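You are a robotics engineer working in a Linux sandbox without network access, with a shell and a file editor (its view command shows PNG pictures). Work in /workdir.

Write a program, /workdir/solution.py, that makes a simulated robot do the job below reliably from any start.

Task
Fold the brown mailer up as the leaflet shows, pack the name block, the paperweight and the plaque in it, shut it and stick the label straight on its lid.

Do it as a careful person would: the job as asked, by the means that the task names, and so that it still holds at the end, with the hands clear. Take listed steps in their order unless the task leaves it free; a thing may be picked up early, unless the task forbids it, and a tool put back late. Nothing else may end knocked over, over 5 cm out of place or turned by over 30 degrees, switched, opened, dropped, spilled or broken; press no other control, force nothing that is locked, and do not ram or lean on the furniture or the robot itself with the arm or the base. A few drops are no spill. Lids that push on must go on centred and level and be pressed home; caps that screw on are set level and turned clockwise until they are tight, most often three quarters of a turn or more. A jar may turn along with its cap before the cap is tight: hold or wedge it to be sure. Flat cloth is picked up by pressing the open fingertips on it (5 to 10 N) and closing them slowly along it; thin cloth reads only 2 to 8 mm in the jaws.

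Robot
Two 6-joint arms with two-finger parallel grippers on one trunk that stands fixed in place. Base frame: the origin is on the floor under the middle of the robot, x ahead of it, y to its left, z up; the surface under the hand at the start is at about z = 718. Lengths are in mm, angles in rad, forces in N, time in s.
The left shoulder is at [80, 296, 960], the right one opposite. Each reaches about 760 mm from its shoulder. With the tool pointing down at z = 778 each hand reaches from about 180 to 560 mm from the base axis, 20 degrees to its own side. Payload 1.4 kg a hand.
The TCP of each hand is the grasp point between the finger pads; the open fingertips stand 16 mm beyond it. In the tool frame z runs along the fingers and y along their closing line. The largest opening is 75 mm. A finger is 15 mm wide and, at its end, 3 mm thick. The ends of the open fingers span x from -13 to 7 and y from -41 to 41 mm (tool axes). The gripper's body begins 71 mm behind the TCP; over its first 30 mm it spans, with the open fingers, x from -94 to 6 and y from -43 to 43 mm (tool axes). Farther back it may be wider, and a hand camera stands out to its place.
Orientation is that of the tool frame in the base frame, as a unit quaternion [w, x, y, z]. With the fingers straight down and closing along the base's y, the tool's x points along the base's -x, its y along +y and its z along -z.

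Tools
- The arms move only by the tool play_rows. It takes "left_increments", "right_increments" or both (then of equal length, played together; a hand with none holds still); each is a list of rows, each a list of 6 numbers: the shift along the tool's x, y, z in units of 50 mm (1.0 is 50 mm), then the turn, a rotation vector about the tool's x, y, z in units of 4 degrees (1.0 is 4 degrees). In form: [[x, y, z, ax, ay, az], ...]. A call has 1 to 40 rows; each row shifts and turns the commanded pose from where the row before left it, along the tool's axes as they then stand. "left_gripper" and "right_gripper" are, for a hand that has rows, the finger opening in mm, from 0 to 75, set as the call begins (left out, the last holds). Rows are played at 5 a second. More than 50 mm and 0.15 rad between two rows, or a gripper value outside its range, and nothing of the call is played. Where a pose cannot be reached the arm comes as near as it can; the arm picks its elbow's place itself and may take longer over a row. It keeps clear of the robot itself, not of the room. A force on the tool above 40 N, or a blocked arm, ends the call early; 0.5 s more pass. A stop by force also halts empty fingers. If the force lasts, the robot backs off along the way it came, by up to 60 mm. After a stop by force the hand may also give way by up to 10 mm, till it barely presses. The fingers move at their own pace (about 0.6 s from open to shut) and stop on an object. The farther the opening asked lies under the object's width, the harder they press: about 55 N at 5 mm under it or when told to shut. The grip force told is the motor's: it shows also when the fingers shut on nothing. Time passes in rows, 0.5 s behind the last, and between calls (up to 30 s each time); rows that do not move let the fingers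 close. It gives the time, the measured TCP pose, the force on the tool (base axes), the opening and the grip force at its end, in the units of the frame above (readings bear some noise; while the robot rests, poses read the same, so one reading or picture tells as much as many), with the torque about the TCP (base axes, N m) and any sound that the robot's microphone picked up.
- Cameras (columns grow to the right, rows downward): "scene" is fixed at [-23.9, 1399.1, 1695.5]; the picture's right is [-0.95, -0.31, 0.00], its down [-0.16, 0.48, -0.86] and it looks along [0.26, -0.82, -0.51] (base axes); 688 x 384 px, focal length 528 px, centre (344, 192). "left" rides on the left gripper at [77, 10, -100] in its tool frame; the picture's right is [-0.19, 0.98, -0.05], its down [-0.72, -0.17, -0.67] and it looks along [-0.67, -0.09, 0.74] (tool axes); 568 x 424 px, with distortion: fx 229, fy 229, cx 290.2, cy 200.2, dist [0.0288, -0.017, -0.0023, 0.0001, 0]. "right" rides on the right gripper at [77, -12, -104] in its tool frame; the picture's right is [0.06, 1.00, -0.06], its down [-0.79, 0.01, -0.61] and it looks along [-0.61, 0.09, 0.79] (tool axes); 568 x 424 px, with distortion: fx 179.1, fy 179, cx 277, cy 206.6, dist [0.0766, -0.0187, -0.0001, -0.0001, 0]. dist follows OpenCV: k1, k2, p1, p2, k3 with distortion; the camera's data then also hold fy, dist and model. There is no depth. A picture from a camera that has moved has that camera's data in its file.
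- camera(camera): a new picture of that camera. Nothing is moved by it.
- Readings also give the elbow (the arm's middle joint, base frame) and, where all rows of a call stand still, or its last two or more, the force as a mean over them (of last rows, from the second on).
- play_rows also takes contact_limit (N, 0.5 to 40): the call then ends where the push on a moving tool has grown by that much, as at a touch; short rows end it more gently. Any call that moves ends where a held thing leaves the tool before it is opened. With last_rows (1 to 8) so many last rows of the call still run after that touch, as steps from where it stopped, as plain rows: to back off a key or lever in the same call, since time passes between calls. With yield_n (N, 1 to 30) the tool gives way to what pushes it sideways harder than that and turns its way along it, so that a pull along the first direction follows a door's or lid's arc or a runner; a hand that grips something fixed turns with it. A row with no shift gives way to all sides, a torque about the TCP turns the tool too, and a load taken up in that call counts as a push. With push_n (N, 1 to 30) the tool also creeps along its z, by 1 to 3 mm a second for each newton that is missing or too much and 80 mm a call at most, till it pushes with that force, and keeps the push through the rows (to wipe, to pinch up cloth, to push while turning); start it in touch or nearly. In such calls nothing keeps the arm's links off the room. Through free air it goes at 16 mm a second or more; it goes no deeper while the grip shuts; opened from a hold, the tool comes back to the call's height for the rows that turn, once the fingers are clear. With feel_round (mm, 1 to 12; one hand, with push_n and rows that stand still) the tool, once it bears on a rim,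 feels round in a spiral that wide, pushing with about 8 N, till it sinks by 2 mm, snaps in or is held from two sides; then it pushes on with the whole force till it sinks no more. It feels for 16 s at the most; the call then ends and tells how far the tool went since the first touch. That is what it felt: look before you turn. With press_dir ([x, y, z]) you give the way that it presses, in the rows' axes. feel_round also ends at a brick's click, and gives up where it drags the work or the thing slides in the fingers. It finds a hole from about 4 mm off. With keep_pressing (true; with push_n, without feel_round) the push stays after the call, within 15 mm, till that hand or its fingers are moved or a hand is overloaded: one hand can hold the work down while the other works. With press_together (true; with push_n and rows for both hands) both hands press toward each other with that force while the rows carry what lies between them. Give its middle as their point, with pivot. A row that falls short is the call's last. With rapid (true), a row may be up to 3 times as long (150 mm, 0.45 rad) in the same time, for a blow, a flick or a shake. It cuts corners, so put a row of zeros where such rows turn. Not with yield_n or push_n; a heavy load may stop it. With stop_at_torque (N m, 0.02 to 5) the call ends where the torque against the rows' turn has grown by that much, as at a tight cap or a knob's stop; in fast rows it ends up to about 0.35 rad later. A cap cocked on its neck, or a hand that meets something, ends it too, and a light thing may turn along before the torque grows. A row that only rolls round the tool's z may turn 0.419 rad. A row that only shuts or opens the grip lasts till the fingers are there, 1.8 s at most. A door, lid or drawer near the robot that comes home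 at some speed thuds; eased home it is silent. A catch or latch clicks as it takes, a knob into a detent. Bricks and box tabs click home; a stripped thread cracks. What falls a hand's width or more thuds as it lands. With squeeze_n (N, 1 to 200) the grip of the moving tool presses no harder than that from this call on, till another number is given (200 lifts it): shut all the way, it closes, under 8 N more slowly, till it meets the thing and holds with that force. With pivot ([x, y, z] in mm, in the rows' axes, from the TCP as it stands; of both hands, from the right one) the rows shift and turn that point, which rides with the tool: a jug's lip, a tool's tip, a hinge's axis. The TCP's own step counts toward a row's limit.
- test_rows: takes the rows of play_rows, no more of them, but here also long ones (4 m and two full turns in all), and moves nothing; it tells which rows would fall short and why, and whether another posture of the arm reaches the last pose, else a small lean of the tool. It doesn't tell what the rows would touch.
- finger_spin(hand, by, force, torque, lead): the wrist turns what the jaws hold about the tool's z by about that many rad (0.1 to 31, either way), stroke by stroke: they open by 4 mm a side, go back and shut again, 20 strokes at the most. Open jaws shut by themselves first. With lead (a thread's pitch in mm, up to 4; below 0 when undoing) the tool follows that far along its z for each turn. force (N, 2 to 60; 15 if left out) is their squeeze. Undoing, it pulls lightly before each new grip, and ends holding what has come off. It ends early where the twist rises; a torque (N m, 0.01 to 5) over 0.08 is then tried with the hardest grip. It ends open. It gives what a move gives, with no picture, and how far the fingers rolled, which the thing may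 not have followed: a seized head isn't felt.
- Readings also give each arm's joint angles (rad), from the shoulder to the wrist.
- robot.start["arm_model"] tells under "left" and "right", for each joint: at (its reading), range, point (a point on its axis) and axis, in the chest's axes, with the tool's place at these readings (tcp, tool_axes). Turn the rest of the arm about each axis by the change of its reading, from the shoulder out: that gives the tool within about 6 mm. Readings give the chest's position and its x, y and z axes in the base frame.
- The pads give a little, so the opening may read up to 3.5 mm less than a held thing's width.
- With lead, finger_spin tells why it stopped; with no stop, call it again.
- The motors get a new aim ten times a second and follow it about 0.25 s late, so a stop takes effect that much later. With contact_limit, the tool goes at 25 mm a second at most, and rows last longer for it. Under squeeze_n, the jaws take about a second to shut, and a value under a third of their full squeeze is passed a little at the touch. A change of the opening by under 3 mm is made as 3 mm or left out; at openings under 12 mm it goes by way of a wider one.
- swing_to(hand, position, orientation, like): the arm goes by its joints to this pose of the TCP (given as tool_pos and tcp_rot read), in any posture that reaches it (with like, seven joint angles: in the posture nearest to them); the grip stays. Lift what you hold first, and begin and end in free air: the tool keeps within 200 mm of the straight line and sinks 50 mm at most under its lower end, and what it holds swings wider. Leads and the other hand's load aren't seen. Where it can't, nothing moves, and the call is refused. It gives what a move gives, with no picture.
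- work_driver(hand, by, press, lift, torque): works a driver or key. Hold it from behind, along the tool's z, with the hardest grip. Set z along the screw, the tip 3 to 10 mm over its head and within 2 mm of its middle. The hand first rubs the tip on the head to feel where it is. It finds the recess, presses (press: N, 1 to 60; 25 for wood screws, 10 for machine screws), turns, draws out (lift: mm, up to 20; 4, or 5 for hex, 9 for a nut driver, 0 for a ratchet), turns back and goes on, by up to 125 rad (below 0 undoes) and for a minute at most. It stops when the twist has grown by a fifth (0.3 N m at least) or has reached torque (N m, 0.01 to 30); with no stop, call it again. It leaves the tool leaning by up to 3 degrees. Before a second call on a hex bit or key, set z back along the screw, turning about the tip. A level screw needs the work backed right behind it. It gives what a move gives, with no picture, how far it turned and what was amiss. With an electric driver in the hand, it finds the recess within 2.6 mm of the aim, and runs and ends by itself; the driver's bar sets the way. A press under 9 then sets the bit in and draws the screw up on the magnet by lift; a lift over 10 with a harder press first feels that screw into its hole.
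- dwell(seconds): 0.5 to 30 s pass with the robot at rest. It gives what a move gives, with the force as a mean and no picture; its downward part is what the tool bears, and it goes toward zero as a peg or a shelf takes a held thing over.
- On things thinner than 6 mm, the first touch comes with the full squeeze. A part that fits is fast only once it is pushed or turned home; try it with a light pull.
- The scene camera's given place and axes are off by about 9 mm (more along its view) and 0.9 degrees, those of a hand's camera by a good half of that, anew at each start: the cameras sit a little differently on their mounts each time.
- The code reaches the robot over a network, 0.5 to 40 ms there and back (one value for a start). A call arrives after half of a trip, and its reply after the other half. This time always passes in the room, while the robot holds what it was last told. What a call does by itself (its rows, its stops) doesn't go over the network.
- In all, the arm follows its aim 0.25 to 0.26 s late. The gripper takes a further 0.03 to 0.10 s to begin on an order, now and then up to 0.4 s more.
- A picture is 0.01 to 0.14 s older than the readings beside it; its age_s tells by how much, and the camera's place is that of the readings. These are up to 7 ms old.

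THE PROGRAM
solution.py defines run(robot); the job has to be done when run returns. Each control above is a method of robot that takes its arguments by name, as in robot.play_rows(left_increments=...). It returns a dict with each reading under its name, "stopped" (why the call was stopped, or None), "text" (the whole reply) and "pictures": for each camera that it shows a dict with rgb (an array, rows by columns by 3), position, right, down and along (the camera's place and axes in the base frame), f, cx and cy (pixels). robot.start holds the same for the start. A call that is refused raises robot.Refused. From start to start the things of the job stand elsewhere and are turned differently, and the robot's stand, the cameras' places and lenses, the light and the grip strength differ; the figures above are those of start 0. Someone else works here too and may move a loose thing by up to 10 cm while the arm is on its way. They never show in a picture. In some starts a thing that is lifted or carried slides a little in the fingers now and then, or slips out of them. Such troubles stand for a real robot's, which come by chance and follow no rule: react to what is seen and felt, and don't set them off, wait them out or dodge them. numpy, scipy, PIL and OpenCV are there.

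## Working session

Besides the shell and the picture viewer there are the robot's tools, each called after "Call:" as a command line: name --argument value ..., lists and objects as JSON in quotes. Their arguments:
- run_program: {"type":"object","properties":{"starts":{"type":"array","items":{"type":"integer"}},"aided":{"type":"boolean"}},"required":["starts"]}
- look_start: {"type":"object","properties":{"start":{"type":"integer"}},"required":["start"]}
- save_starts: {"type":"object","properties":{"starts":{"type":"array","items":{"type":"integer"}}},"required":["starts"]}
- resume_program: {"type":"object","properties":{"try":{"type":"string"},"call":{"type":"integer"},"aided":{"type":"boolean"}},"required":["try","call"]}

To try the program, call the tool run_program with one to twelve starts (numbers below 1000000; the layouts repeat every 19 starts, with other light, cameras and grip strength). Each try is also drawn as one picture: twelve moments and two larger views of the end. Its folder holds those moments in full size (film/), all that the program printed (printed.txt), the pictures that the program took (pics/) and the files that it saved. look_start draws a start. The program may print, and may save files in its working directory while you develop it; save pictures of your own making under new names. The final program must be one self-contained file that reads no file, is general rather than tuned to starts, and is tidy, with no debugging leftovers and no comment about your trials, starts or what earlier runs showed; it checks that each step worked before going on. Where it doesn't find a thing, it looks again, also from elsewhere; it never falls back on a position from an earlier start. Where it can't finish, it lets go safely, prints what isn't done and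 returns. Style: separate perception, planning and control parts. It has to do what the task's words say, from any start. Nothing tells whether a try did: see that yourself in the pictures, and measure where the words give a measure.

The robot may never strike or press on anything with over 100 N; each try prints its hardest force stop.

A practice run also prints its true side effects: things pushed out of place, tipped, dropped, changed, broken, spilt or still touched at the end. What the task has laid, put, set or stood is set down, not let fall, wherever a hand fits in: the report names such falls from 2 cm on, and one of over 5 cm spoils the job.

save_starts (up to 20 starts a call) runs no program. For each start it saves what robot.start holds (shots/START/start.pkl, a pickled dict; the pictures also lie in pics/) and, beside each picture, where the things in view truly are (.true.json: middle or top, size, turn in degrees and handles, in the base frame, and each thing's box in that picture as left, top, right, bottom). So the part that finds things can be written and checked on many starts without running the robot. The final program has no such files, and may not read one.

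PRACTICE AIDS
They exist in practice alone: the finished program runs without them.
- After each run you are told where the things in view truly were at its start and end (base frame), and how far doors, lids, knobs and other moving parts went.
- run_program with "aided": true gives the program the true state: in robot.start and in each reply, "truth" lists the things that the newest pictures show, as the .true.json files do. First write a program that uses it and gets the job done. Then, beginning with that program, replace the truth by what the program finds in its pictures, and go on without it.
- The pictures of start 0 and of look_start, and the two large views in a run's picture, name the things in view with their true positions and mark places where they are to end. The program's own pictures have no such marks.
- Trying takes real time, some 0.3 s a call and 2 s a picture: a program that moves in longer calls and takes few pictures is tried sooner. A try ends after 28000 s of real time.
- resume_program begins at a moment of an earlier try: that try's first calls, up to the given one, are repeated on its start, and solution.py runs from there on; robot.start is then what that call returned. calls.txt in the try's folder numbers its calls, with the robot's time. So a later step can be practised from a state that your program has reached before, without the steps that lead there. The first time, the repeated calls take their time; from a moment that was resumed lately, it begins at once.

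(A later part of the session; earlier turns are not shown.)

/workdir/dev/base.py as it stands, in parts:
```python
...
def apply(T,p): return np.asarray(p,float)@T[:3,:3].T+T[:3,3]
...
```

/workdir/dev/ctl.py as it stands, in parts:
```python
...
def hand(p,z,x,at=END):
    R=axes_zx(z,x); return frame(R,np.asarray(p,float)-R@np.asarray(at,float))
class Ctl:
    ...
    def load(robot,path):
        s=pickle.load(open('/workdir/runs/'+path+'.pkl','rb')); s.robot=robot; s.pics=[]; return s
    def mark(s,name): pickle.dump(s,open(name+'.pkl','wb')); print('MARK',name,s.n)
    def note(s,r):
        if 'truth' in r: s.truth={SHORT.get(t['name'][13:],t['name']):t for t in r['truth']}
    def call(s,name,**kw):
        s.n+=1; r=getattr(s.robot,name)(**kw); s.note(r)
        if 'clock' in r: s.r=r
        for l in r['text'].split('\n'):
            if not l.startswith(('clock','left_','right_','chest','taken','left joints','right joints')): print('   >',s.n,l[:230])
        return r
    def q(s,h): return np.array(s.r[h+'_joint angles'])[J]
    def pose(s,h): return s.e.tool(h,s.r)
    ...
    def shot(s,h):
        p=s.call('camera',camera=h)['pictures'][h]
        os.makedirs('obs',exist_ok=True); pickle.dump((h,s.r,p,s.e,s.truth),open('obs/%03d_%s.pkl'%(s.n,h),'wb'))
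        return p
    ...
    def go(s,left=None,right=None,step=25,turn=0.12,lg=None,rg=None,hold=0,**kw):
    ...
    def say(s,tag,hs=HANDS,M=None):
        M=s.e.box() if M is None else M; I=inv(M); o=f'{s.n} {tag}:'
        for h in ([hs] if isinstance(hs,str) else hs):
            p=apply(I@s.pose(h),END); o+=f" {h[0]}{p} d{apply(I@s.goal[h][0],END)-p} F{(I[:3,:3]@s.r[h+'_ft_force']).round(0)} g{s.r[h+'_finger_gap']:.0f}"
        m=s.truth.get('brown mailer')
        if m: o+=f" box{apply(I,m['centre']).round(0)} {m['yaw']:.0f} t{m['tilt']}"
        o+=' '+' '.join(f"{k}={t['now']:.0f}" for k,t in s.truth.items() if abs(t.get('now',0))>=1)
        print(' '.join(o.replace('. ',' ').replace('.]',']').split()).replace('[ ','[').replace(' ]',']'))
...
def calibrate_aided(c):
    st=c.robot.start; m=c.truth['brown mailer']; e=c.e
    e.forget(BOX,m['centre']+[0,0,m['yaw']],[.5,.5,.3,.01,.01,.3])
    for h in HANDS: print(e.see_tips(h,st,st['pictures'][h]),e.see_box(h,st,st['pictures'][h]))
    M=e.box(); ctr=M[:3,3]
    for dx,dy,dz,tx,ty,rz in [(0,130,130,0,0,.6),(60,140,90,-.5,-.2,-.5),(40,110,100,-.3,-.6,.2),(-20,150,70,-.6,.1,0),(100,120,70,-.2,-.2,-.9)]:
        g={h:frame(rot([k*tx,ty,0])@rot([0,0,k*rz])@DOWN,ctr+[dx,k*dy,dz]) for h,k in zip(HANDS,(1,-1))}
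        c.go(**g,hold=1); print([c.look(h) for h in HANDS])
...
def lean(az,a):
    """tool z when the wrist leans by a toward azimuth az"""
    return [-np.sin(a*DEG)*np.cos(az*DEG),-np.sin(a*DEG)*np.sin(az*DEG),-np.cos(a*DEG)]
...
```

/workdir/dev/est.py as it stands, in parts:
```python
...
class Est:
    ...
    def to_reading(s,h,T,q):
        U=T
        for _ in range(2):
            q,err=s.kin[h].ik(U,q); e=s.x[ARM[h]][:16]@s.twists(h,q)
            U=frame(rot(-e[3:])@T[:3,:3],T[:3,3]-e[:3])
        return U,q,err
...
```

Call:
run_program --starts '[8,27,46]' --aided true

```text
start 8: the program ran to its end; ended at 38 s after 31 calls; force stops 0; side effects: prize box is still touched; picture: runs/027_start8/film.png
truly, at the start (base frame, mm): brown mailer middle [458.0, 58.0, 726.0], turned 168.0 degrees; name block middle [267.0, 302.0, 733.0], turned 65.0 degrees; brown mailer inside top [457.0, 54.0, 727.0], turned 168.0 degrees; paperweight middle [361.0, 422.0, 732.0], turned -68.0 degrees; plaque middle [478.0, 274.0, 732.0], turned -171.0 degrees; label middle [549.0, -261.0, 800.0], turned -78.0 degrees; brown mailer right lid wing middle [330.0, -80.0, 726.0], turned to 0.0 degrees (shut 90.0, open 0.0); brown mailer right back ear middle [335.0, 2.0, 726.0], turned to 0.0 degrees (shut 90.0, open 0.0); brown mailer lid middle [425.0, -99.0, 726.0], turned to -0.0 degrees (shut 90.0, open 0.0); brown mailer back wall middle [441.0, -21.0, 726.0], turned to -0.0 degrees (shut 90.0, open 0.0); brown mailer right front ear middle [368.0, 158.0, 726.0], turned to -0.0 degrees (shut 90.0, open 0.0); brown mailer tuck flap middle [410.0, -173.0, 726.0], turned to -0.0 degrees (shut 90.0, open 0.0); brown mailer right outer wall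 middle [344.0, 82.0, 726.0], turned to -0.0 degrees (shut 90.0, open 0.0); brown mailer right wall top middle [314.0, 88.0, 726.0], turned to 0.0 degrees (shut 90.0, open 0.0); brown mailer right inner wall middle [284.0, 94.0, 726.0], turned to 0.0 degrees (shut 90.0, open 0.0); brown mailer left lid wing middle [520.0, -119.0, 726.0], turned to 0.0 degrees (shut 90.0, open 0.0)
truly, at the end (base frame, mm): brown mailer middle [458.0, 58.0, 726.0], turned 168.0 degrees; brown mailer inside top [457.0, 54.0, 727.0], turned 168.0 degrees; paperweight middle [361.0, 422.0, 732.0], turned -68.0 degrees; plaque middle [478.0, 274.0, 732.0], turned -171.0 degrees; label middle [549.0, -261.0, 800.0], turned -78.0 degrees; brown mailer front wall middle [474.0, 137.0, 728.0], turned to 4.2 degrees (shut 90.0, open 0.0); brown mailer back wall middle [441.0, -21.0, 726.0], turned to 0.0 degrees (shut 90.0, open 0.0); brown mailer right outer wall middle [344.0, 82.0, 726.0], turned to 0.0 degrees (shut 90.0, open 0.0); brown mailer right back ear middle [335.0, 2.0, 726.0], turned to 0.0 degrees (shut 90.0, open 0.0); brown mailer right front ear middle [368.0, 158.0, 728.0], turned to 0.0 degrees (shut 90.0, open 0.0); brown mailer right wall top middle [314.0, 88.0, 726.0], turned to -0.0 degrees (shut 90.0, open 0.0); brown mailer lid middle [425.0, -99.0, 726.0], turned to -0.0 degrees (shut 90.0, open 0.0); brown mailer right inner wall middle [284.0, 94.0, 726.0], turned to -0.0 degrees (shut 90.0, open 0.0); brown mailer right lid wing middle [330.0, -80.0, 726.0], turned to 0.0 degrees (shut 90.0, open 0.0); brown mailer left back ear middle [547.0, -42.0, 726.0], turned to 0.0 degrees (shut 90.0, open 0.0); brown mailer left front ear middle [580.0, 114.0, 728.0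], turned to 0.0 degrees (shut 90.0, open 0.0)
truly, parts that move: brown mailer right lid wing turns from 90 (shut) to 0 (open) degrees: 0 at the start, 0 to 0 on the way, 0 at the end; brown mailer right back ear turns from 90 (shut) to 0 (open) degrees: 0 at the start, 0 to 0 on the way, 0 at the end; brown mailer lid turns from 90 (shut) to 0 (open) degrees: -0 at the start, -0 to -0 on the way, -0 at the end; brown mailer back wall turns from 90 (shut) to 0 (open) degrees: -0 at the start, -0 to -0 on the way, 0 at the end; brown mailer right front ear turns from 90 (shut) to 0 (open) degrees: -0 at the start, -0 to -0 on the way, 0 at the end; brown mailer tuck flap turns from 90 (shut) to 0 (open) degrees: -0 at the start, -0 to -0 on the way, -0 at the end; brown mailer right outer wall turns from 90 (shut) to 0 (open) degrees: -0 at the start, -0 to -0 on the way, 0 at the end; brown mailer right wall top turns from 90 (shut) to 0 (open) degrees: 0 at the start, 0 to 0 on the way, -0 at the end
push [-103.8    0.4] a 0.0 [-6.  3.]; up [-103.5    2. ] a 0.5 [-7. -3.]; off [-111.7    1.2] a 0.6 [-0.  0.]; 
push [-103.5    0.5] a 0.4 [-9.  5.]; up [-102.8    7. ] a 5.8 [-7. -3.]; off [-109.6    2.5] a 1.2 [1. 0.]; 
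push [-103.6    0.3] a 1.1 [-9.  7.]; up [-102.1   13.6] a 13.0 [-7. -4.]; off [-110.5    3. ] a 1.4 [-1.  1.]; 
push [-103.4    0.6] a 1.3 [-7.  6.]; up [-99.9  20.4] a 20.7 [-7. -4.]; off [-109.8    6.5] a 6.2 [-0.  2.]; 
push [-102.7    1.7] a 6.5 [-4.  0.]; 31 f40: l[36.2 -77.6 46.7] d[-1.2 -4.8 -1.1] F[-0 -1 -3] g36 r[37.3 24 -2.9] d[-2.3 -4 4.2] F[-0 1 23] g0 box[-0 -0 0] 168 t0 front=4

start 27: the program ran to its end; ended at 39 s after 31 calls; force stops 0; side effects: prize box is still touched; picture: runs/027_start27/film.png
truly, at the start (base frame, mm): brown mailer middle [458.0, 58.0, 726.0], turned 168.0 degrees; name block middle [267.0, 302.0, 733.0], turned 65.0 degrees; brown mailer inside top [457.0, 54.0, 727.0], turned 168.0 degrees; paperweight middle [361.0, 422.0, 732.0], turned -68.0 degrees; plaque middle [478.0, 274.0, 732.0], turned -171.0 degrees; label middle [549.0, -261.0, 800.0], turned -78.0 degrees; brown mailer right lid wing middle [330.0, -80.0, 726.0], turned to 0.0 degrees (shut 90.0, open 0.0); brown mailer right back ear middle [335.0, 2.0, 726.0], turned to 0.0 degrees (shut 90.0, open 0.0); brown mailer lid middle [425.0, -99.0, 726.0], turned to -0.0 degrees (shut 90.0, open 0.0); brown mailer back wall middle [441.0, -21.0, 726.0], turned to -0.0 degrees (shut 90.0, open 0.0); brown mailer tuck flap middle [410.0, -173.0, 726.0], turned to -0.0 degrees (shut 90.0, open 0.0); brown mailer right outer wall middle [344.0, 82.0, 726.0], turned to -0.0 degrees (shut 90.0, open 0.0); brown mailer right wall top middle [314.0, 88.0, 726.0], turned to 0.0 degrees (shut 90.0, open 0.0); brown mailer right inner wall middle [284.0, 94.0, 726.0], turned to 0.0 degrees (shut 90.0, open 0.0); brown mailer right front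 ear middle [368.0, 158.0, 726.0], turned to -0.0 degrees (shut 90.0, open 0.0); brown mailer left lid wing middle [520.0, -119.0, 726.0], turned to 0.0 degrees (shut 90.0, open 0.0)
truly, at the end (base frame, mm): brown mailer middle [458.0, 58.0, 726.0], turned 168.0 degrees; name block middle [267.0, 302.0, 733.0], turned 65.0 degrees; brown mailer inside top [457.0, 54.0, 727.0], turned 168.0 degrees; plaque middle [478.0, 274.0, 732.0], turned -171.0 degrees; label middle [549.0, -261.0, 800.0], turned -78.0 degrees; brown mailer back wall middle [441.0, -21.0, 726.0], turned to 0.0 degrees (shut 90.0, open 0.0); brown mailer front wall middle [474.0, 137.0, 726.0], turned to 0.8 degrees (shut 90.0, open 0.0); brown mailer right outer wall middle [344.0, 82.0, 726.0], turned to 0.0 degrees (shut 90.0, open 0.0); brown mailer right back ear middle [335.0, 2.0, 726.0], turned to 0.0 degrees (shut 90.0, open 0.0); brown mailer right front ear middle [368.0, 158.0, 726.0], turned to 0.0 degrees (shut 90.0, open 0.0); brown mailer right wall top middle [314.0, 88.0, 726.0], turned to -0.0 degrees (shut 90.0, open 0.0); brown mailer lid middle [425.0, -99.0, 726.0], turned to -0.0 degrees (shut 90.0, open 0.0); brown mailer right lid wing middle [330.0, -80.0, 726.0], turned to 0.0 degrees (shut 90.0, open 0.0); brown mailer right inner wall middle [284.0, 94.0, 726.0], turned to -0.0 degrees (shut 90.0, open 0.0); brown mailer left back ear middle [547.0, -42.0, 726.0], turned to 0.0 degrees (shut 90.0, open 0.0); brown mailer left outer wall middle [571.0, 35.0, 726.0], turned to 0.0 degrees (shut 90.0, open 0.0)
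truly, parts that move: brown mailer right lid wing turns from 90 (shut) to 0 (open) degrees: 0 at the start, 0 to 0 on the way, 0 at the end; brown mailer right back ear turns from 90 (shut) to 0 (open) degrees: 0 at the start, 0 to 0 on the way, 0 at the end; brown mailer lid turns from 90 (shut) to 0 (open) degrees: -0 at the start, -0 to -0 on the way, -0 at the end; brown mailer back wall turns from 90 (shut) to 0 (open) degrees: -0 at the start, -0 to -0 on the way, 0 at the end; brown mailer tuck flap turns from 90 (shut) to 0 (open) degrees: -0 at the start, -0 to -0 on the way, -0 at the end; brown mailer right outer wall turns from 90 (shut) to 0 (open) degrees: -0 at the start, -0 to -0 on the way, 0 at the end; brown mailer right wall top turns from 90 (shut) to 0 (open) degrees: 0 at the start, 0 to 0 on the way, -0 at the end; brown mailer right inner wall turns from 90 (shut) to 0 (open) degrees: 0 at the start, 0 to 0 on the way, -0 at the end
push [-103.6   -0.2] a -0.0 [-7.  5.]; up [-103.2    2.8] a 1.5 [-8. -2.]; off [-111.5    0.6] a 1.2 [ 1. -0.]; 
push [-103.9   -0.2] a 0.8 [-7.  6.]; up [-103.2    6.6] a 5.9 [-7. -4.]; off [-110.5    1.2] a 1.2 [0. 1.]; 
push [-104.1   -0.2] a 1.1 [-7.  7.]; up [-102.1   13.1] a 13.2 [-8. -4.]; off [-110.7    4. ] a 0.4 [1. 2.]; 
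push [-103.7   -0.2] a 0.3 [-6.  5.]; up [-82.5  24.8] a 0.1 [-0. -1.]; off [-110.3    6.4] a 0.1 [-1. -1.]; 
push [-104.4    0.6] a 0.0 [-5.  1.]; 31 f40: l[35.7 -76.1 48.7] d[-0.7 -6.4 -3.1] F[-5 -1 -3] g36 r[36.9 25.4 -3.6] d[-1.9 -5.4 4.9] F[-1 2 22] g0 box[-0 -0 0] 168 t0

start 46: the program ran to its end; ended at 38 s after 31 calls; force stops 0; side effects: prize box is still touched; picture: runs/027_start46/film.png
truly, at the start (base frame, mm): brown mailer middle [458.0, 58.0, 726.0], turned 168.0 degrees; name block middle [267.0, 302.0, 733.0], turned 65.0 degrees; brown mailer inside top [457.0, 54.0, 727.0], turned 168.0 degrees; paperweight middle [361.0, 422.0, 732.0], turned -68.0 degrees; plaque middle [478.0, 274.0, 732.0], turned -171.0 degrees; label middle [549.0, -261.0, 800.0], turned -78.0 degrees; brown mailer right back ear middle [335.0, 2.0, 726.0], turned to 0.0 degrees (shut 90.0, open 0.0); brown mailer right lid wing middle [330.0, -80.0, 726.0], turned to 0.0 degrees (shut 90.0, open 0.0); brown mailer right front ear middle [368.0, 158.0, 726.0], turned to -0.0 degrees (shut 90.0, open 0.0); brown mailer right inner wall middle [284.0, 94.0, 726.0], turned to 0.0 degrees (shut 90.0, open 0.0); brown mailer right wall top middle [314.0, 88.0, 726.0], turned to 0.0 degrees (shut 90.0, open 0.0); brown mailer right outer wall middle [344.0, 82.0, 726.0], turned to -0.0 degrees (shut 90.0, open 0.0); brown mailer front wall middle [474.0, 137.0, 726.0], turned to 0.0 degrees (shut 90.0, open 0.0); brown mailer lid middle [425.0, -99.0, 726.0], turned to -0.0 degrees (shut 90.0, open 0.0); brown mailer back wall middle [441.0, -21.0, 726.0], turned to -0.0 degrees (shut 90.0, open 0.0); brown mailer tuck flap middle [410.0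, -173.0, 726.0], turned to -0.0 degrees (shut 90.0, open 0.0)
truly, at the end (base frame, mm): brown mailer middle [458.0, 58.0, 726.0], turned 168.0 degrees; name block middle [267.0, 302.0, 733.0], turned 65.0 degrees; brown mailer inside top [457.0, 54.0, 727.0], turned 168.0 degrees; plaque middle [478.0, 274.0, 732.0], turned -171.0 degrees; label middle [549.0, -261.0, 800.0], turned -78.0 degrees; brown mailer back wall middle [441.0, -21.0, 726.0], turned to 0.0 degrees (shut 90.0, open 0.0); brown mailer front wall middle [474.0, 137.0, 726.0], turned to 0.6 degrees (shut 90.0, open 0.0); brown mailer right outer wall middle [344.0, 82.0, 726.0], turned to 0.0 degrees (shut 90.0, open 0.0); brown mailer right back ear middle [335.0, 2.0, 726.0], turned to 0.0 degrees (shut 90.0, open 0.0); brown mailer right front ear middle [368.0, 158.0, 726.0], turned to 0.0 degrees (shut 90.0, open 0.0); brown mailer right wall top middle [314.0, 88.0, 726.0], turned to -0.0 degrees (shut 90.0, open 0.0); brown mailer lid middle [425.0, -99.0, 726.0], turned to -0.0 degrees (shut 90.0, open 0.0); brown mailer right inner wall middle [284.0, 94.0, 726.0], turned to -0.0 degrees (shut 90.0, open 0.0); brown mailer left back ear middle [547.0, -42.0, 726.0], turned to 0.0 degrees (shut 90.0, open 0.0); brown mailer right lid wing middle [330.0, -80.0, 726.0], turned to 0.0 degrees (shut 90.0, open 0.0); brown mailer left outer wall middle [571.0, 35.0, 726.0], turned to 0.0 degrees (shut 90.0, open 0.0)
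truly, parts that move: brown mailer right back ear turns from 90 (shut) to 0 (open) degrees: 0 at the start, 0 to 0 on the way, 0 at the end; brown mailer right lid wing turns from 90 (shut) to 0 (open) degrees: 0 at the start, 0 to 0 on the way, 0 at the end; brown mailer right front ear turns from 90 (shut) to 0 (open) degrees: -0 at the start, -0 to -0 on the way, 0 at the end; brown mailer right inner wall turns from 90 (shut) to 0 (open) degrees: 0 at the start, 0 to 0 on the way, -0 at the end; brown mailer right wall top turns from 90 (shut) to 0 (open) degrees: 0 at the start, 0 to 0 on the way, -0 at the end; brown mailer right outer wall turns from 90 (shut) to 0 (open) degrees: -0 at the start, -0 to -0 on the way, 0 at the end; brown mailer front wall turns from 90 (shut) to 0 (open) degrees: 0 at the start, 0 to 12.9 on the way, 0.6 at the end; brown mailer lid turns from 90 (shut) to 0 (open) degrees: -0 at the start, -0 to -0 on the way, -0 at the end
push [-103.2    1. ] a -0.0 [-7.  3.]; up [-103.4    3.8] a 1.9 [-6. -2.]; off [-111.1    1. ] a 0.7 [1. 1.]; 
push [-103.2    0.4] a 0.3 [-7.  5.]; up [-102.3    8.5] a 7.2 [-8. -3.]; off [-109.7    3. ] a 0.6 [1. 2.]; 
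push [-103.2    0.1] a 0.4 [-7.  5.]; up [-101.8   14.1] a 12.9 [-7. -3.]; off [-110.4    3.7] a 0.1 [-1.  1.]; 
push [-103.     0.5] a 0.0 [-8.  5.]; up [-80.7  27.3] a 0.1 [-1. -2.]; off [-109.5    8.4] a 0.1 [1. 1.]; 
push [-104.     1.2] a -0.0 [-5.  2.]; 31 f40: l[37.1 -75.6 49.4] d[-2.1 -6.9 -3.8] F[3 1 -0] g36 r[36.4 24.4 -3.2] d[-1.4 -4.4 4.5] F[-1 2 24] g0 box[-0 0 0] 168 t0
```

```bash
cd /workdir && cat > solution.py <<'E'
import sys,time; sys.path.insert(0,'/workdir/dev')
from ctl import *
def run(robot):
    c=Ctl.load(robot,'022_start8/pin'); c.r=robot.start; c.note(c.r)
    M=c.e.box(); Z=np.array([0,0,1.]); X=[1,0,0]; Y=M[:3,1]
    g=36; at=[1,g/2,16]; pre=9
    L=lambda p,a=18:M@hand(p,lean(-90,a),X,at)
    def st(tag):
        p=apply(inv(M)@c.pose('left'),at); F=M[:3,:3].T@c.r['left_ft_force']; a=c.truth['front']['now']
        print(tag,p[1:],'a',a,'rel',(p-pt(a))[1:],F[1:].round(0))
    pt=lambda f,r=54:[35,-53.5-r*np.cos(f*DEG)-1.5*np.sin(f*DEG),r*np.sin(f*DEG)-1.5*np.cos(f*DEG)]
    nrm=lambda f:Y*np.sin(f*DEG)+Z*np.cos(f*DEG); rad=lambda f:-Y*np.cos(f*DEG)+Z*np.sin(f*DEG)
    T=L(pt(7.5,58)); c.goal['left']=(T,0*Z); c.cmd['left']=c.e.to_reading('left',T,c.q('left'))[0]
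    c.go(left=[L([35,-111,0]),(L([35,-110.5,-1.5]),-1*Z),(L([35,-107.5,-1.5]),6*Y)]); st('push')
    P=lambda f:(L(pt(f),np.interp(f,[3,25],[18,42])),2.5*nrm(f)-rad(f)*np.interp(f,[20,40],[6,3]))
    for f in np.linspace(0,40,9)[1:]:
        c.go(left=P(f)); st(f); c.shot('left')
E
```

```text
(no output)
```

Call:
resume_program --try "027_start8" --call 29 --aided true

```text
start 8: the program ran to its end; ended at 43 s after 17 calls; force stops 0; side effects: prize box is still touched; prize box front is still touched; picture: runs/028_start8/film.png
truly, at the start (base frame, mm): brown mailer middle [458.0, 58.0, 726.0], turned 168.0 degrees; name block middle [267.0, 302.0, 733.0], turned 65.0 degrees; brown mailer inside top [457.0, 54.0, 727.0], turned 168.0 degrees; paperweight middle [361.0, 422.0, 732.0], turned -68.0 degrees; plaque middle [478.0, 274.0, 732.0], turned -171.0 degrees; label middle [549.0, -261.0, 800.0], turned -78.0 degrees; brown mailer right lid wing middle [330.0, -80.0, 726.0], turned to 0.0 degrees (shut 90.0, open 0.0); brown mailer right back ear middle [335.0, 2.0, 726.0], turned to 0.0 degrees (shut 90.0, open 0.0); brown mailer lid middle [425.0, -99.0, 726.0], turned to -0.0 degrees (shut 90.0, open 0.0); brown mailer back wall middle [441.0, -21.0, 726.0], turned to -0.0 degrees (shut 90.0, open 0.0); brown mailer right front ear middle [368.0, 158.0, 726.0], turned to -0.0 degrees (shut 90.0, open 0.0); brown mailer tuck flap middle [410.0, -173.0, 726.0], turned to -0.0 degrees (shut 90.0, open 0.0); brown mailer right outer wall middle [344.0, 82.0, 726.0], turned to -0.0 degrees (shut 90.0, open 0.0); brown mailer right wall top middle [314.0, 88.0, 726.0], turned to 0.0 degrees (shut 90.0, open 0.0); brown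 mailer right inner wall middle [284.0, 94.0, 726.0], turned to 0.0 degrees (shut 90.0, open 0.0); brown mailer left lid wing middle [520.0, -119.0, 726.0], turned to 0.0 degrees (shut 90.0, open 0.0)
truly, at the end (base frame, mm): brown mailer middle [458.0, 58.0, 726.0], turned 168.0 degrees; brown mailer inside top [457.0, 54.0, 727.0], turned 168.0 degrees; paperweight middle [361.0, 422.0, 732.0], turned -68.0 degrees; plaque middle [478.0, 274.0, 732.0], turned -171.0 degrees; label middle [549.0, -261.0, 800.0], turned -78.0 degrees; brown mailer front wall middle [473.0, 134.0, 739.0], turned to 28.3 degrees (shut 90.0, open 0.0); brown mailer back wall middle [441.0, -21.0, 726.0], turned to 0.0 degrees (shut 90.0, open 0.0); brown mailer right front ear middle [367.0, 155.0, 738.0], turned to 0.0 degrees (shut 90.0, open 0.0); brown mailer right outer wall middle [344.0, 82.0, 726.0], turned to 0.0 degrees (shut 90.0, open 0.0); brown mailer right back ear middle [335.0, 2.0, 726.0], turned to 0.0 degrees (shut 90.0, open 0.0); brown mailer right wall top middle [314.0, 88.0, 726.0], turned to -0.0 degrees (shut 90.0, open 0.0); brown mailer lid middle [425.0, -99.0, 726.0], turned to -0.0 degrees (shut 90.0, open 0.0); brown mailer left front ear middle [579.0, 111.0, 738.0], turned to 0.0 degrees (shut 90.0, open 0.0); brown mailer right inner wall middle [284.0, 94.0, 726.0], turned to -0.0 degrees (shut 90.0, open 0.0); brown mailer right lid wing middle [330.0, -80.0, 726.0], turned to 0.0 degrees (shut 90.0, open 0.0); brown mailer left back ear middle [547.0, -42.0, 726.0], turned to 0.0 degrees (shut 90.0, open 0.0)
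truly, parts that move: brown mailer right lid wing turns from 90 (shut) to 0 (open) degrees: 0 at the start, 0 to 0 on the way, 0 at the end; brown mailer right back ear turns from 90 (shut) to 0 (open) degrees: 0 at the start, 0 to 0 on the way, 0 at the end; brown mailer lid turns from 90 (shut) to 0 (open) degrees: -0 at the start, -0 to -0 on the way, -0 at the end; brown mailer back wall turns from 90 (shut) to 0 (open) degrees: -0 at the start, -0 to -0 on the way, 0 at the end; brown mailer right front ear turns from 90 (shut) to 0 (open) degrees: -0 at the start, -0 to -0 on the way, 0 at the end; brown mailer tuck flap turns from 90 (shut) to 0 (open) degrees: -0 at the start, -0 to -0 on the way, -0 at the end; brown mailer right outer wall turns from 90 (shut) to 0 (open) degrees: -0 at the start, -0 to -0 on the way, 0 at the end; brown mailer right wall top turns from 90 (shut) to 0 (open) degrees: 0 at the start, 0 to 0 on the way, -0 at the end
push [-103.2    1.2] a 6.3 rel [ 4.2 -3.2] [-5.  0.]
5.0 [-102.8    4.8] a 9.3 rel [ 4.3 -2.4] [-3. -2.]
10.0 [-101.6   10.4] a 15.5 rel [ 4.3 -2.5] [-2. -0.]
15.0 [-101.2   14. ] a 17.8 rel [ 4.2 -1.1] [-2. -3.]
20.0 [-101.    16.9] a 19.7 rel [3.9 0.1] [-1. -2.]
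25.0 [-101.6   19.1] a 20.4 rel [3.1 1.7] [-0. -3.]
30.0 [-101.2   20.4] a 20.7 rel [3.3 2.7] [-2. -6.]
35.0 [-100.3   23.6] a 24.0 rel [3.2 3. ] [-3. -7.]
40.0 [-98.5  27.1] a 28.3 rel [3.2 2.8] [-3. -6.]
```

```bash
cd /workdir && cat > solution.py <<'E'
import sys,time; sys.path.insert(0,'/workdir/dev')
from ctl import *
import io,contextlib
def run(robot):
    c=Ctl(robot)
    with contextlib.redirect_stdout(io.StringIO()): calibrate_aided(c)
    M=c.e.box(); Z=np.array([0,0,1.]); X=[1,0,0]; Y=M[:3,1]
    R=lambda p:M@hand(p,lean(90,20),X); pin=lambda f:(R([35,20,1.3]),-24*Z-f*Y)
    g=40; at=[1,g/2,16]; pre=15
    c.go(right=[R([35,20,40]),R([35,20,6]),R([35,20,1.3]),pin(0)],left=M@hand([35,-125,50],-Z,X),lg=g,rg=0); c.mark('pin')
    L=lambda p,a=16:M@hand(p,lean(-90,a),X,at)
    pt=lambda f,r=54:[35,-53.5-r*np.cos(f*DEG)-1.5*np.sin(f*DEG),r*np.sin(f*DEG)-1.5*np.cos(f*DEG)]
    def st(tag):
        p=apply(inv(M)@c.pose('left'),at); F=M[:3,:3].T@c.r['left_ft_force']; a=c.truth['front']['now']
        print(tag,p[1:],'a',a,'rel',(p-pt(a))[1:],F[1:].round(0))
    nrm=lambda f:Y*np.sin(f*DEG)+Z*np.cos(f*DEG)
    c.go(left=[L([35,-114,20]),L([35,-112,6]),L([35,-111,0]),(L([35,-110.5,-1.5]),-4*Z)])
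    c.go(left=(L([35,-107.5,-1.5]),pre*Y-4*Z),right=pin(7),hold=1); st('push')
    P=lambda f:(L(pt(f)),Y*np.interp(f,[18,35,50],[pre,9,6])+Z*np.interp(f,[0,8,20],[0,2,0]))
    c.go(left=[P(f) for f in np.linspace(0,50,11)[1:]],right=[pin(np.interp(f,[18,50],[7,2])) for f in np.linspace(0,50,11)[1:]]); st('f50')
    if c.truth['front']['now']<15: return
    Q=lambda f:(L(pt(f,np.interp(f,[50,80],[54,42])),np.interp(f,[50,140],[16,25])),5*nrm(f))
    for fs in ([60,70,80],[90,100],[110,120,130],[140],[148]):
        c.go(left=[Q(f) for f in fs]); st('f%d'%fs[-1])
    c.call('dwell',seconds=3)
    c.go(left=[L(pt(f,44),25) for f in range(140,49,-15)]); c.say('off')
    c.mark('a')
E
```

```text
(no output)
```

Call:
run_program --starts '[8,27,46]' --aided true

```text
start 8: the program ran to its end; ended at 24 s after 19 calls; force stops 0; side effects: prize box is still touched; picture: runs/029_start8/film.png
truly, at the start (base frame, mm): brown mailer middle [458.0, 58.0, 726.0], turned 168.0 degrees; name block middle [267.0, 302.0, 733.0], turned 65.0 degrees; brown mailer inside top [457.0, 54.0, 727.0], turned 168.0 degrees; paperweight middle [361.0, 422.0, 732.0], turned -68.0 degrees; plaque middle [478.0, 274.0, 732.0], turned -171.0 degrees; label middle [549.0, -261.0, 800.0], turned -78.0 degrees; brown mailer right lid wing middle [330.0, -80.0, 726.0], turned to 0.0 degrees (shut 90.0, open 0.0); brown mailer right back ear middle [335.0, 2.0, 726.0], turned to 0.0 degrees (shut 90.0, open 0.0); brown mailer lid middle [425.0, -99.0, 726.0], turned to -0.0 degrees (shut 90.0, open 0.0); brown mailer back wall middle [441.0, -21.0, 726.0], turned to -0.0 degrees (shut 90.0, open 0.0); brown mailer right front ear middle [368.0, 158.0,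 726.0], turned to -0.0 degrees (shut 90.0, open 0.0); brown mailer tuck flap middle [410.0, -173.0, 726.0], turned to -0.0 degrees (shut 90.0, open 0.0); brown mailer right outer wall middle [344.0, 82.0, 726.0], turned to -0.0 degrees (shut 90.0, open 0.0); brown mailer right wall top middle [314.0, 88.0, 726.0], turned to 0.0 degrees (shut 90.0, open 0.0); brown mailer right inner wall middle [284.0, 94.0, 726.0], turned to 0.0 degrees (shut 90.0, open 0.0); brown mailer left lid wing middle [520.0, -119.0, 726.0], turned to 0.0 degrees (shut 90.0, open 0.0)
truly, at the end (base frame, mm): brown mailer middle [458.0, 58.0, 726.0], turned 168.0 degrees; brown mailer inside top [457.0, 54.0, 727.0], turned 168.0 degrees; paperweight middle [361.0, 422.0, 732.0], turned -68.0 degrees; plaque middle [478.0, 274.0, 732.0], turned -171.0 degrees; label middle [549.0, -261.0, 800.0], turned -78.0 degrees; brown mailer back wall middle [441.0, -21.0, 726.0], turned to 0.0 degrees (shut 90.0, open 0.0); brown mailer front wall middle [474.0, 137.0, 726.0], turned to 0.0 degrees (shut 90.0, open 0.0); brown mailer right outer wall middle [344.0, 82.0, 726.0], turned to 0.0 degrees (shut 90.0, open 0.0); brown mailer right back ear middle [335.0, 2.0, 726.0], turned to 0.0 degrees (shut 90.0, open 0.0); brown mailer right front ear middle [368.0, 158.0, 726.0], turned to 0.0 degrees (shut 90.0, open 0.0); brown mailer right wall top middle [314.0, 88.0, 726.0], turned to -0.0 degrees (shut 90.0, open 0.0); brown mailer lid middle [425.0, -99.0, 726.0], turned to -0.0 degrees (shut 90.0, open 0.0); brown mailer right inner wall middle [284.0, 94.0, 726.0], turned to -0.0 degrees (shut 90.0, open 0.0); brown mailer right lid wing middle [330.0, -80.0, 726.0], turned to 0.0 degrees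 (shut 90.0, open 0.0); brown mailer left back ear middle [547.0, -42.0, 726.0], turned to 0.0 degrees (shut 90.0, open 0.0); brown mailer left outer wall middle [571.0, 35.0, 726.0], turned to 0.0 degrees (shut 90.0, open 0.0)
truly, parts that move: brown mailer right lid wing turns from 90 (shut) to 0 (open) degrees: 0 at the start, 0 to 0 on the way, 0 at the end; brown mailer right back ear turns from 90 (shut) to 0 (open) degrees: 0 at the start, 0 to 0 on the way, 0 at the end; brown mailer lid turns from 90 (shut) to 0 (open) degrees: -0 at the start, -0 to -0 on the way, -0 at the end; brown mailer back wall turns from 90 (shut) to 0 (open) degrees: -0 at the start, -0 to -0 on the way, 0 at the end; brown mailer right front ear turns from 90 (shut) to 0 (open) degrees: -0 at the start, -0 to -0 on the way, 0 at the end; brown mailer tuck flap turns from 90 (shut) to 0 (open) degrees: -0 at the start, -0 to -0 on the way, -0 at the end; brown mailer right outer wall turns from 90 (shut) to 0 (open) degrees: -0 at the start, -0 to -0 on the way, 0 at the end; brown mailer right wall top turns from 90 (shut) to 0 (open) degrees: 0 at the start, 0 to 0 on the way, -0 at the end
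MARK pin 16
push [-101.7    0.2] a -0.0 rel [5.8 1.7] [-12.   5.]
f50 [-72.6  43.2] a 0.0 rel [34.9 44.7] [ 0. -1.]

start 27: the program ran to its end; ended at 24 s after 19 calls; force stops 0; side effects: prize box is still touched; picture: runs/029_start27/film.png
truly, at the start (base frame, mm): brown mailer middle [458.0, 58.0, 726.0], turned 168.0 degrees; name block middle [267.0, 302.0, 733.0], turned 65.0 degrees; brown mailer inside top [457.0, 54.0, 727.0], turned 168.0 degrees; paperweight middle [361.0, 422.0, 732.0], turned -68.0 degrees; plaque middle [478.0, 274.0, 732.0], turned -171.0 degrees; label middle [549.0, -261.0, 800.0], turned -78.0 degrees; brown mailer right lid wing middle [330.0, -80.0, 726.0], turned to 0.0 degrees (shut 90.0, open 0.0); brown mailer right back ear middle [335.0, 2.0, 726.0], turned to 0.0 degrees (shut 90.0, open 0.0); brown mailer lid middle [425.0, -99.0, 726.0], turned to -0.0 degrees (shut 90.0, open 0.0); brown mailer back wall middle [441.0, -21.0, 726.0], turned to -0.0 degrees (shut 90.0, open 0.0); brown mailer tuck flap middle [410.0, -173.0, 726.0], turned to -0.0 degrees (shut 90.0, open 0.0); brown mailer right outer wall middle [344.0, 82.0, 726.0], turned to -0.0 degrees (shut 90.0, open 0.0); brown mailer right wall top middle [314.0, 88.0, 726.0], turned to 0.0 degrees (shut 90.0, open 0.0); brown mailer right inner wall middle [284.0, 94.0, 726.0], turned to 0.0 degrees (shut 90.0, open 0.0); brown mailer right front ear middle [368.0, 158.0, 726.0], turned to -0.0 degrees (shut 90.0, open 0.0); brown mailer left lid wing middle [520.0, -119.0, 726.0], turned to 0.0 degrees (shut 90.0, open 0.0)
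truly, at the end (base frame, mm): brown mailer middle [458.0, 58.0, 726.0], turned 168.0 degrees; name block middle [267.0, 302.0, 733.0], turned 65.0 degrees; brown mailer inside top [457.0, 54.0, 727.0], turned 168.0 degrees; plaque middle [478.0, 274.0, 732.0], turned -171.0 degrees; label middle [549.0, -261.0, 800.0], turned -78.0 degrees; brown mailer back wall middle [441.0, -21.0, 726.0], turned to 0.0 degrees (shut 90.0, open 0.0); brown mailer front wall middle [474.0, 137.0, 726.0], turned to -0.0 degrees (shut 90.0, open 0.0); brown mailer right outer wall middle [344.0, 82.0, 726.0], turned to 0.0 degrees (shut 90.0, open 0.0); brown mailer right back ear middle [335.0, 2.0, 726.0], turned to 0.0 degrees (shut 90.0, open 0.0); brown mailer right front ear middle [368.0, 158.0, 726.0], turned to 0.0 degrees (shut 90.0, open 0.0); brown mailer right wall top middle [314.0, 88.0, 726.0], turned to -0.0 degrees (shut 90.0, open 0.0); brown mailer lid middle [425.0, -99.0, 726.0], turned to -0.0 degrees (shut 90.0, open 0.0); brown mailer right lid wing middle [330.0, -80.0, 726.0], turned to 0.0 degrees (shut 90.0, open 0.0); brown mailer right inner wall middle [284.0, 94.0, 726.0], turned to -0.0 degrees (shut 90.0, open 0.0); brown mailer left back ear middle [547.0, -42.0, 726.0], turned to 0.0 degrees (shut 90.0, open 0.0); brown mailer left outer wall middle [571.0, 35.0, 726.0], turned to 0.0 degrees (shut 90.0, open 0.0)
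truly, parts that move: brown mailer right lid wing turns from 90 (shut) to 0 (open) degrees: 0 at the start, 0 to 0 on the way, 0 at the end; brown mailer right back ear turns from 90 (shut) to 0 (open) degrees: 0 at the start, 0 to 0 on the way, 0 at the end; brown mailer lid turns from 90 (shut) to 0 (open) degrees: -0 at the start, -0 to -0 on the way, -0 at the end; brown mailer back wall turns from 90 (shut) to 0 (open) degrees: -0 at the start, -0 to -0 on the way, 0 at the end; brown mailer tuck flap turns from 90 (shut) to 0 (open) degrees: -0 at the start, -0 to -0 on the way, -0 at the end; brown mailer right outer wall turns from 90 (shut) to 0 (open) degrees: -0 at the start, -0 to -0 on the way, 0 at the end; brown mailer right wall top turns from 90 (shut) to 0 (open) degrees: 0 at the start, 0 to 0 on the way, -0 at the end; brown mailer right inner wall turns from 90 (shut) to 0 (open) degrees: 0 at the start, 0 to 0 on the way, -0 at the end
MARK pin 16
push [-101.7   -0.4] a -0.0 rel [5.8 1.1] [-11.   6.]
f50 [-73.1  41.5] a -0.0 rel [34.4 43. ] [ 0. -1.]

start 46: the program ran to its end; ended at 23 s after 19 calls; force stops 0; side effects: prize box is still touched; picture: runs/029_start46/film.png
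truly, at the start (base frame, mm): brown mailer middle [458.0, 58.0, 726.0], turned 168.0 degrees; name block middle [267.0, 302.0, 733.0], turned 65.0 degrees; brown mailer inside top [457.0, 54.0, 727.0], turned 168.0 degrees; paperweight middle [361.0, 422.0, 732.0], turned -68.0 degrees; plaque middle [478.0, 274.0, 732.0], turned -171.0 degrees; label middle [549.0, -261.0, 800.0], turned -78.0 degrees; brown mailer right back ear middle [335.0, 2.0, 726.0], turned to 0.0 degrees (shut 90.0, open 0.0); brown mailer right lid wing middle [330.0, -80.0, 726.0], turned to 0.0 degrees (shut 90.0, open 0.0); brown mailer right front ear middle [368.0, 158.0, 726.0], turned to -0.0 degrees (shut 90.0, open 0.0); brown mailer right inner wall middle [284.0, 94.0, 726.0], turned to 0.0 degrees (shut 90.0, open 0.0); brown mailer right wall top middle [314.0, 88.0, 726.0], turned to 0.0 degrees (shut 90.0, open 0.0); brown mailer right outer wall middle [344.0, 82.0, 726.0], turned to -0.0 degrees (shut 90.0, open 0.0); brown mailer front wall middle [474.0, 137.0, 726.0], turned to 0.0 degrees (shut 90.0, open 0.0); brown mailer lid middle [425.0, -99.0, 726.0], turned to -0.0 degrees (shut 90.0, open 0.0); brown mailer back wall middle [441.0, -21.0, 726.0], turned to -0.0 degrees (shut 90.0, open 0.0); brown mailer tuck flap middle [410.0, -173.0, 726.0], turned to -0.0 degrees (shut 90.0, open 0.0)
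truly, at the end (base frame, mm): brown mailer middle [458.0, 58.0, 726.0], turned 168.0 degrees; name block middle [267.0, 302.0, 733.0], turned 65.0 degrees; brown mailer inside top [457.0, 54.0, 727.0], turned 168.0 degrees; plaque middle [478.0, 274.0, 732.0], turned -171.0 degrees; label middle [549.0, -261.0, 800.0], turned -78.0 degrees; brown mailer back wall middle [441.0, -21.0, 726.0], turned to 0.0 degrees (shut 90.0, open 0.0); brown mailer front wall middle [474.0, 137.0, 726.0], turned to 0.1 degrees (shut 90.0, open 0.0); brown mailer right outer wall middle [344.0, 82.0, 726.0], turned to 0.0 degrees (shut 90.0, open 0.0); brown mailer right back ear middle [335.0, 2.0, 726.0], turned to 0.0 degrees (shut 90.0, open 0.0); brown mailer right front ear middle [368.0, 158.0, 726.0], turned to 0.0 degrees (shut 90.0, open 0.0); brown mailer right wall top middle [314.0, 88.0, 726.0], turned to -0.0 degrees (shut 90.0, open 0.0); brown mailer lid middle [425.0, -99.0, 726.0], turned to -0.0 degrees (shut 90.0, open 0.0); brown mailer right inner wall middle [284.0, 94.0, 726.0], turned to -0.0 degrees (shut 90.0, open 0.0); brown mailer right lid wing middle [330.0, -80.0, 726.0], turned to 0.0 degrees (shut 90.0, open 0.0); brown mailer left back ear middle [547.0, -42.0, 726.0], turned to 0.0 degrees (shut 90.0, open 0.0); brown mailer left outer wall middle [571.0, 35.0, 726.0], turned to 0.0 degrees (shut 90.0, open 0.0)
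truly, parts that move: brown mailer right back ear turns from 90 (shut) to 0 (open) degrees: 0 at the start, 0 to 0 on the way, 0 at the end; brown mailer right lid wing turns from 90 (shut) to 0 (open) degrees: 0 at the start, 0 to 0 on the way, 0 at the end; brown mailer right front ear turns from 90 (shut) to 0 (open) degrees: -0 at the start, -0 to -0 on the way, 0 at the end; brown mailer right inner wall turns from 90 (shut) to 0 (open) degrees: 0 at the start, 0 to 0 on the way, -0 at the end; brown mailer right wall top turns from 90 (shut) to 0 (open) degrees: 0 at the start, 0 to 0 on the way, -0 at the end; brown mailer right outer wall turns from 90 (shut) to 0 (open) degrees: -0 at the start, -0 to -0 on the way, 0 at the end; brown mailer front wall turns from 90 (shut) to 0 (open) degrees: 0 at the start, 0 to 0.1 on the way, 0.1 at the end; brown mailer lid turns from 90 (shut) to 0 (open) degrees: -0 at the start, -0 to -0 on the way, -0 at the end
MARK pin 16
push [-101.7   -0.1] a -0.0 rel [5.8 1.4] [-11.   7.]
f50 [-73.7  41.6] a 0.1 rel [33.9 43. ] [-1. -1.]
```

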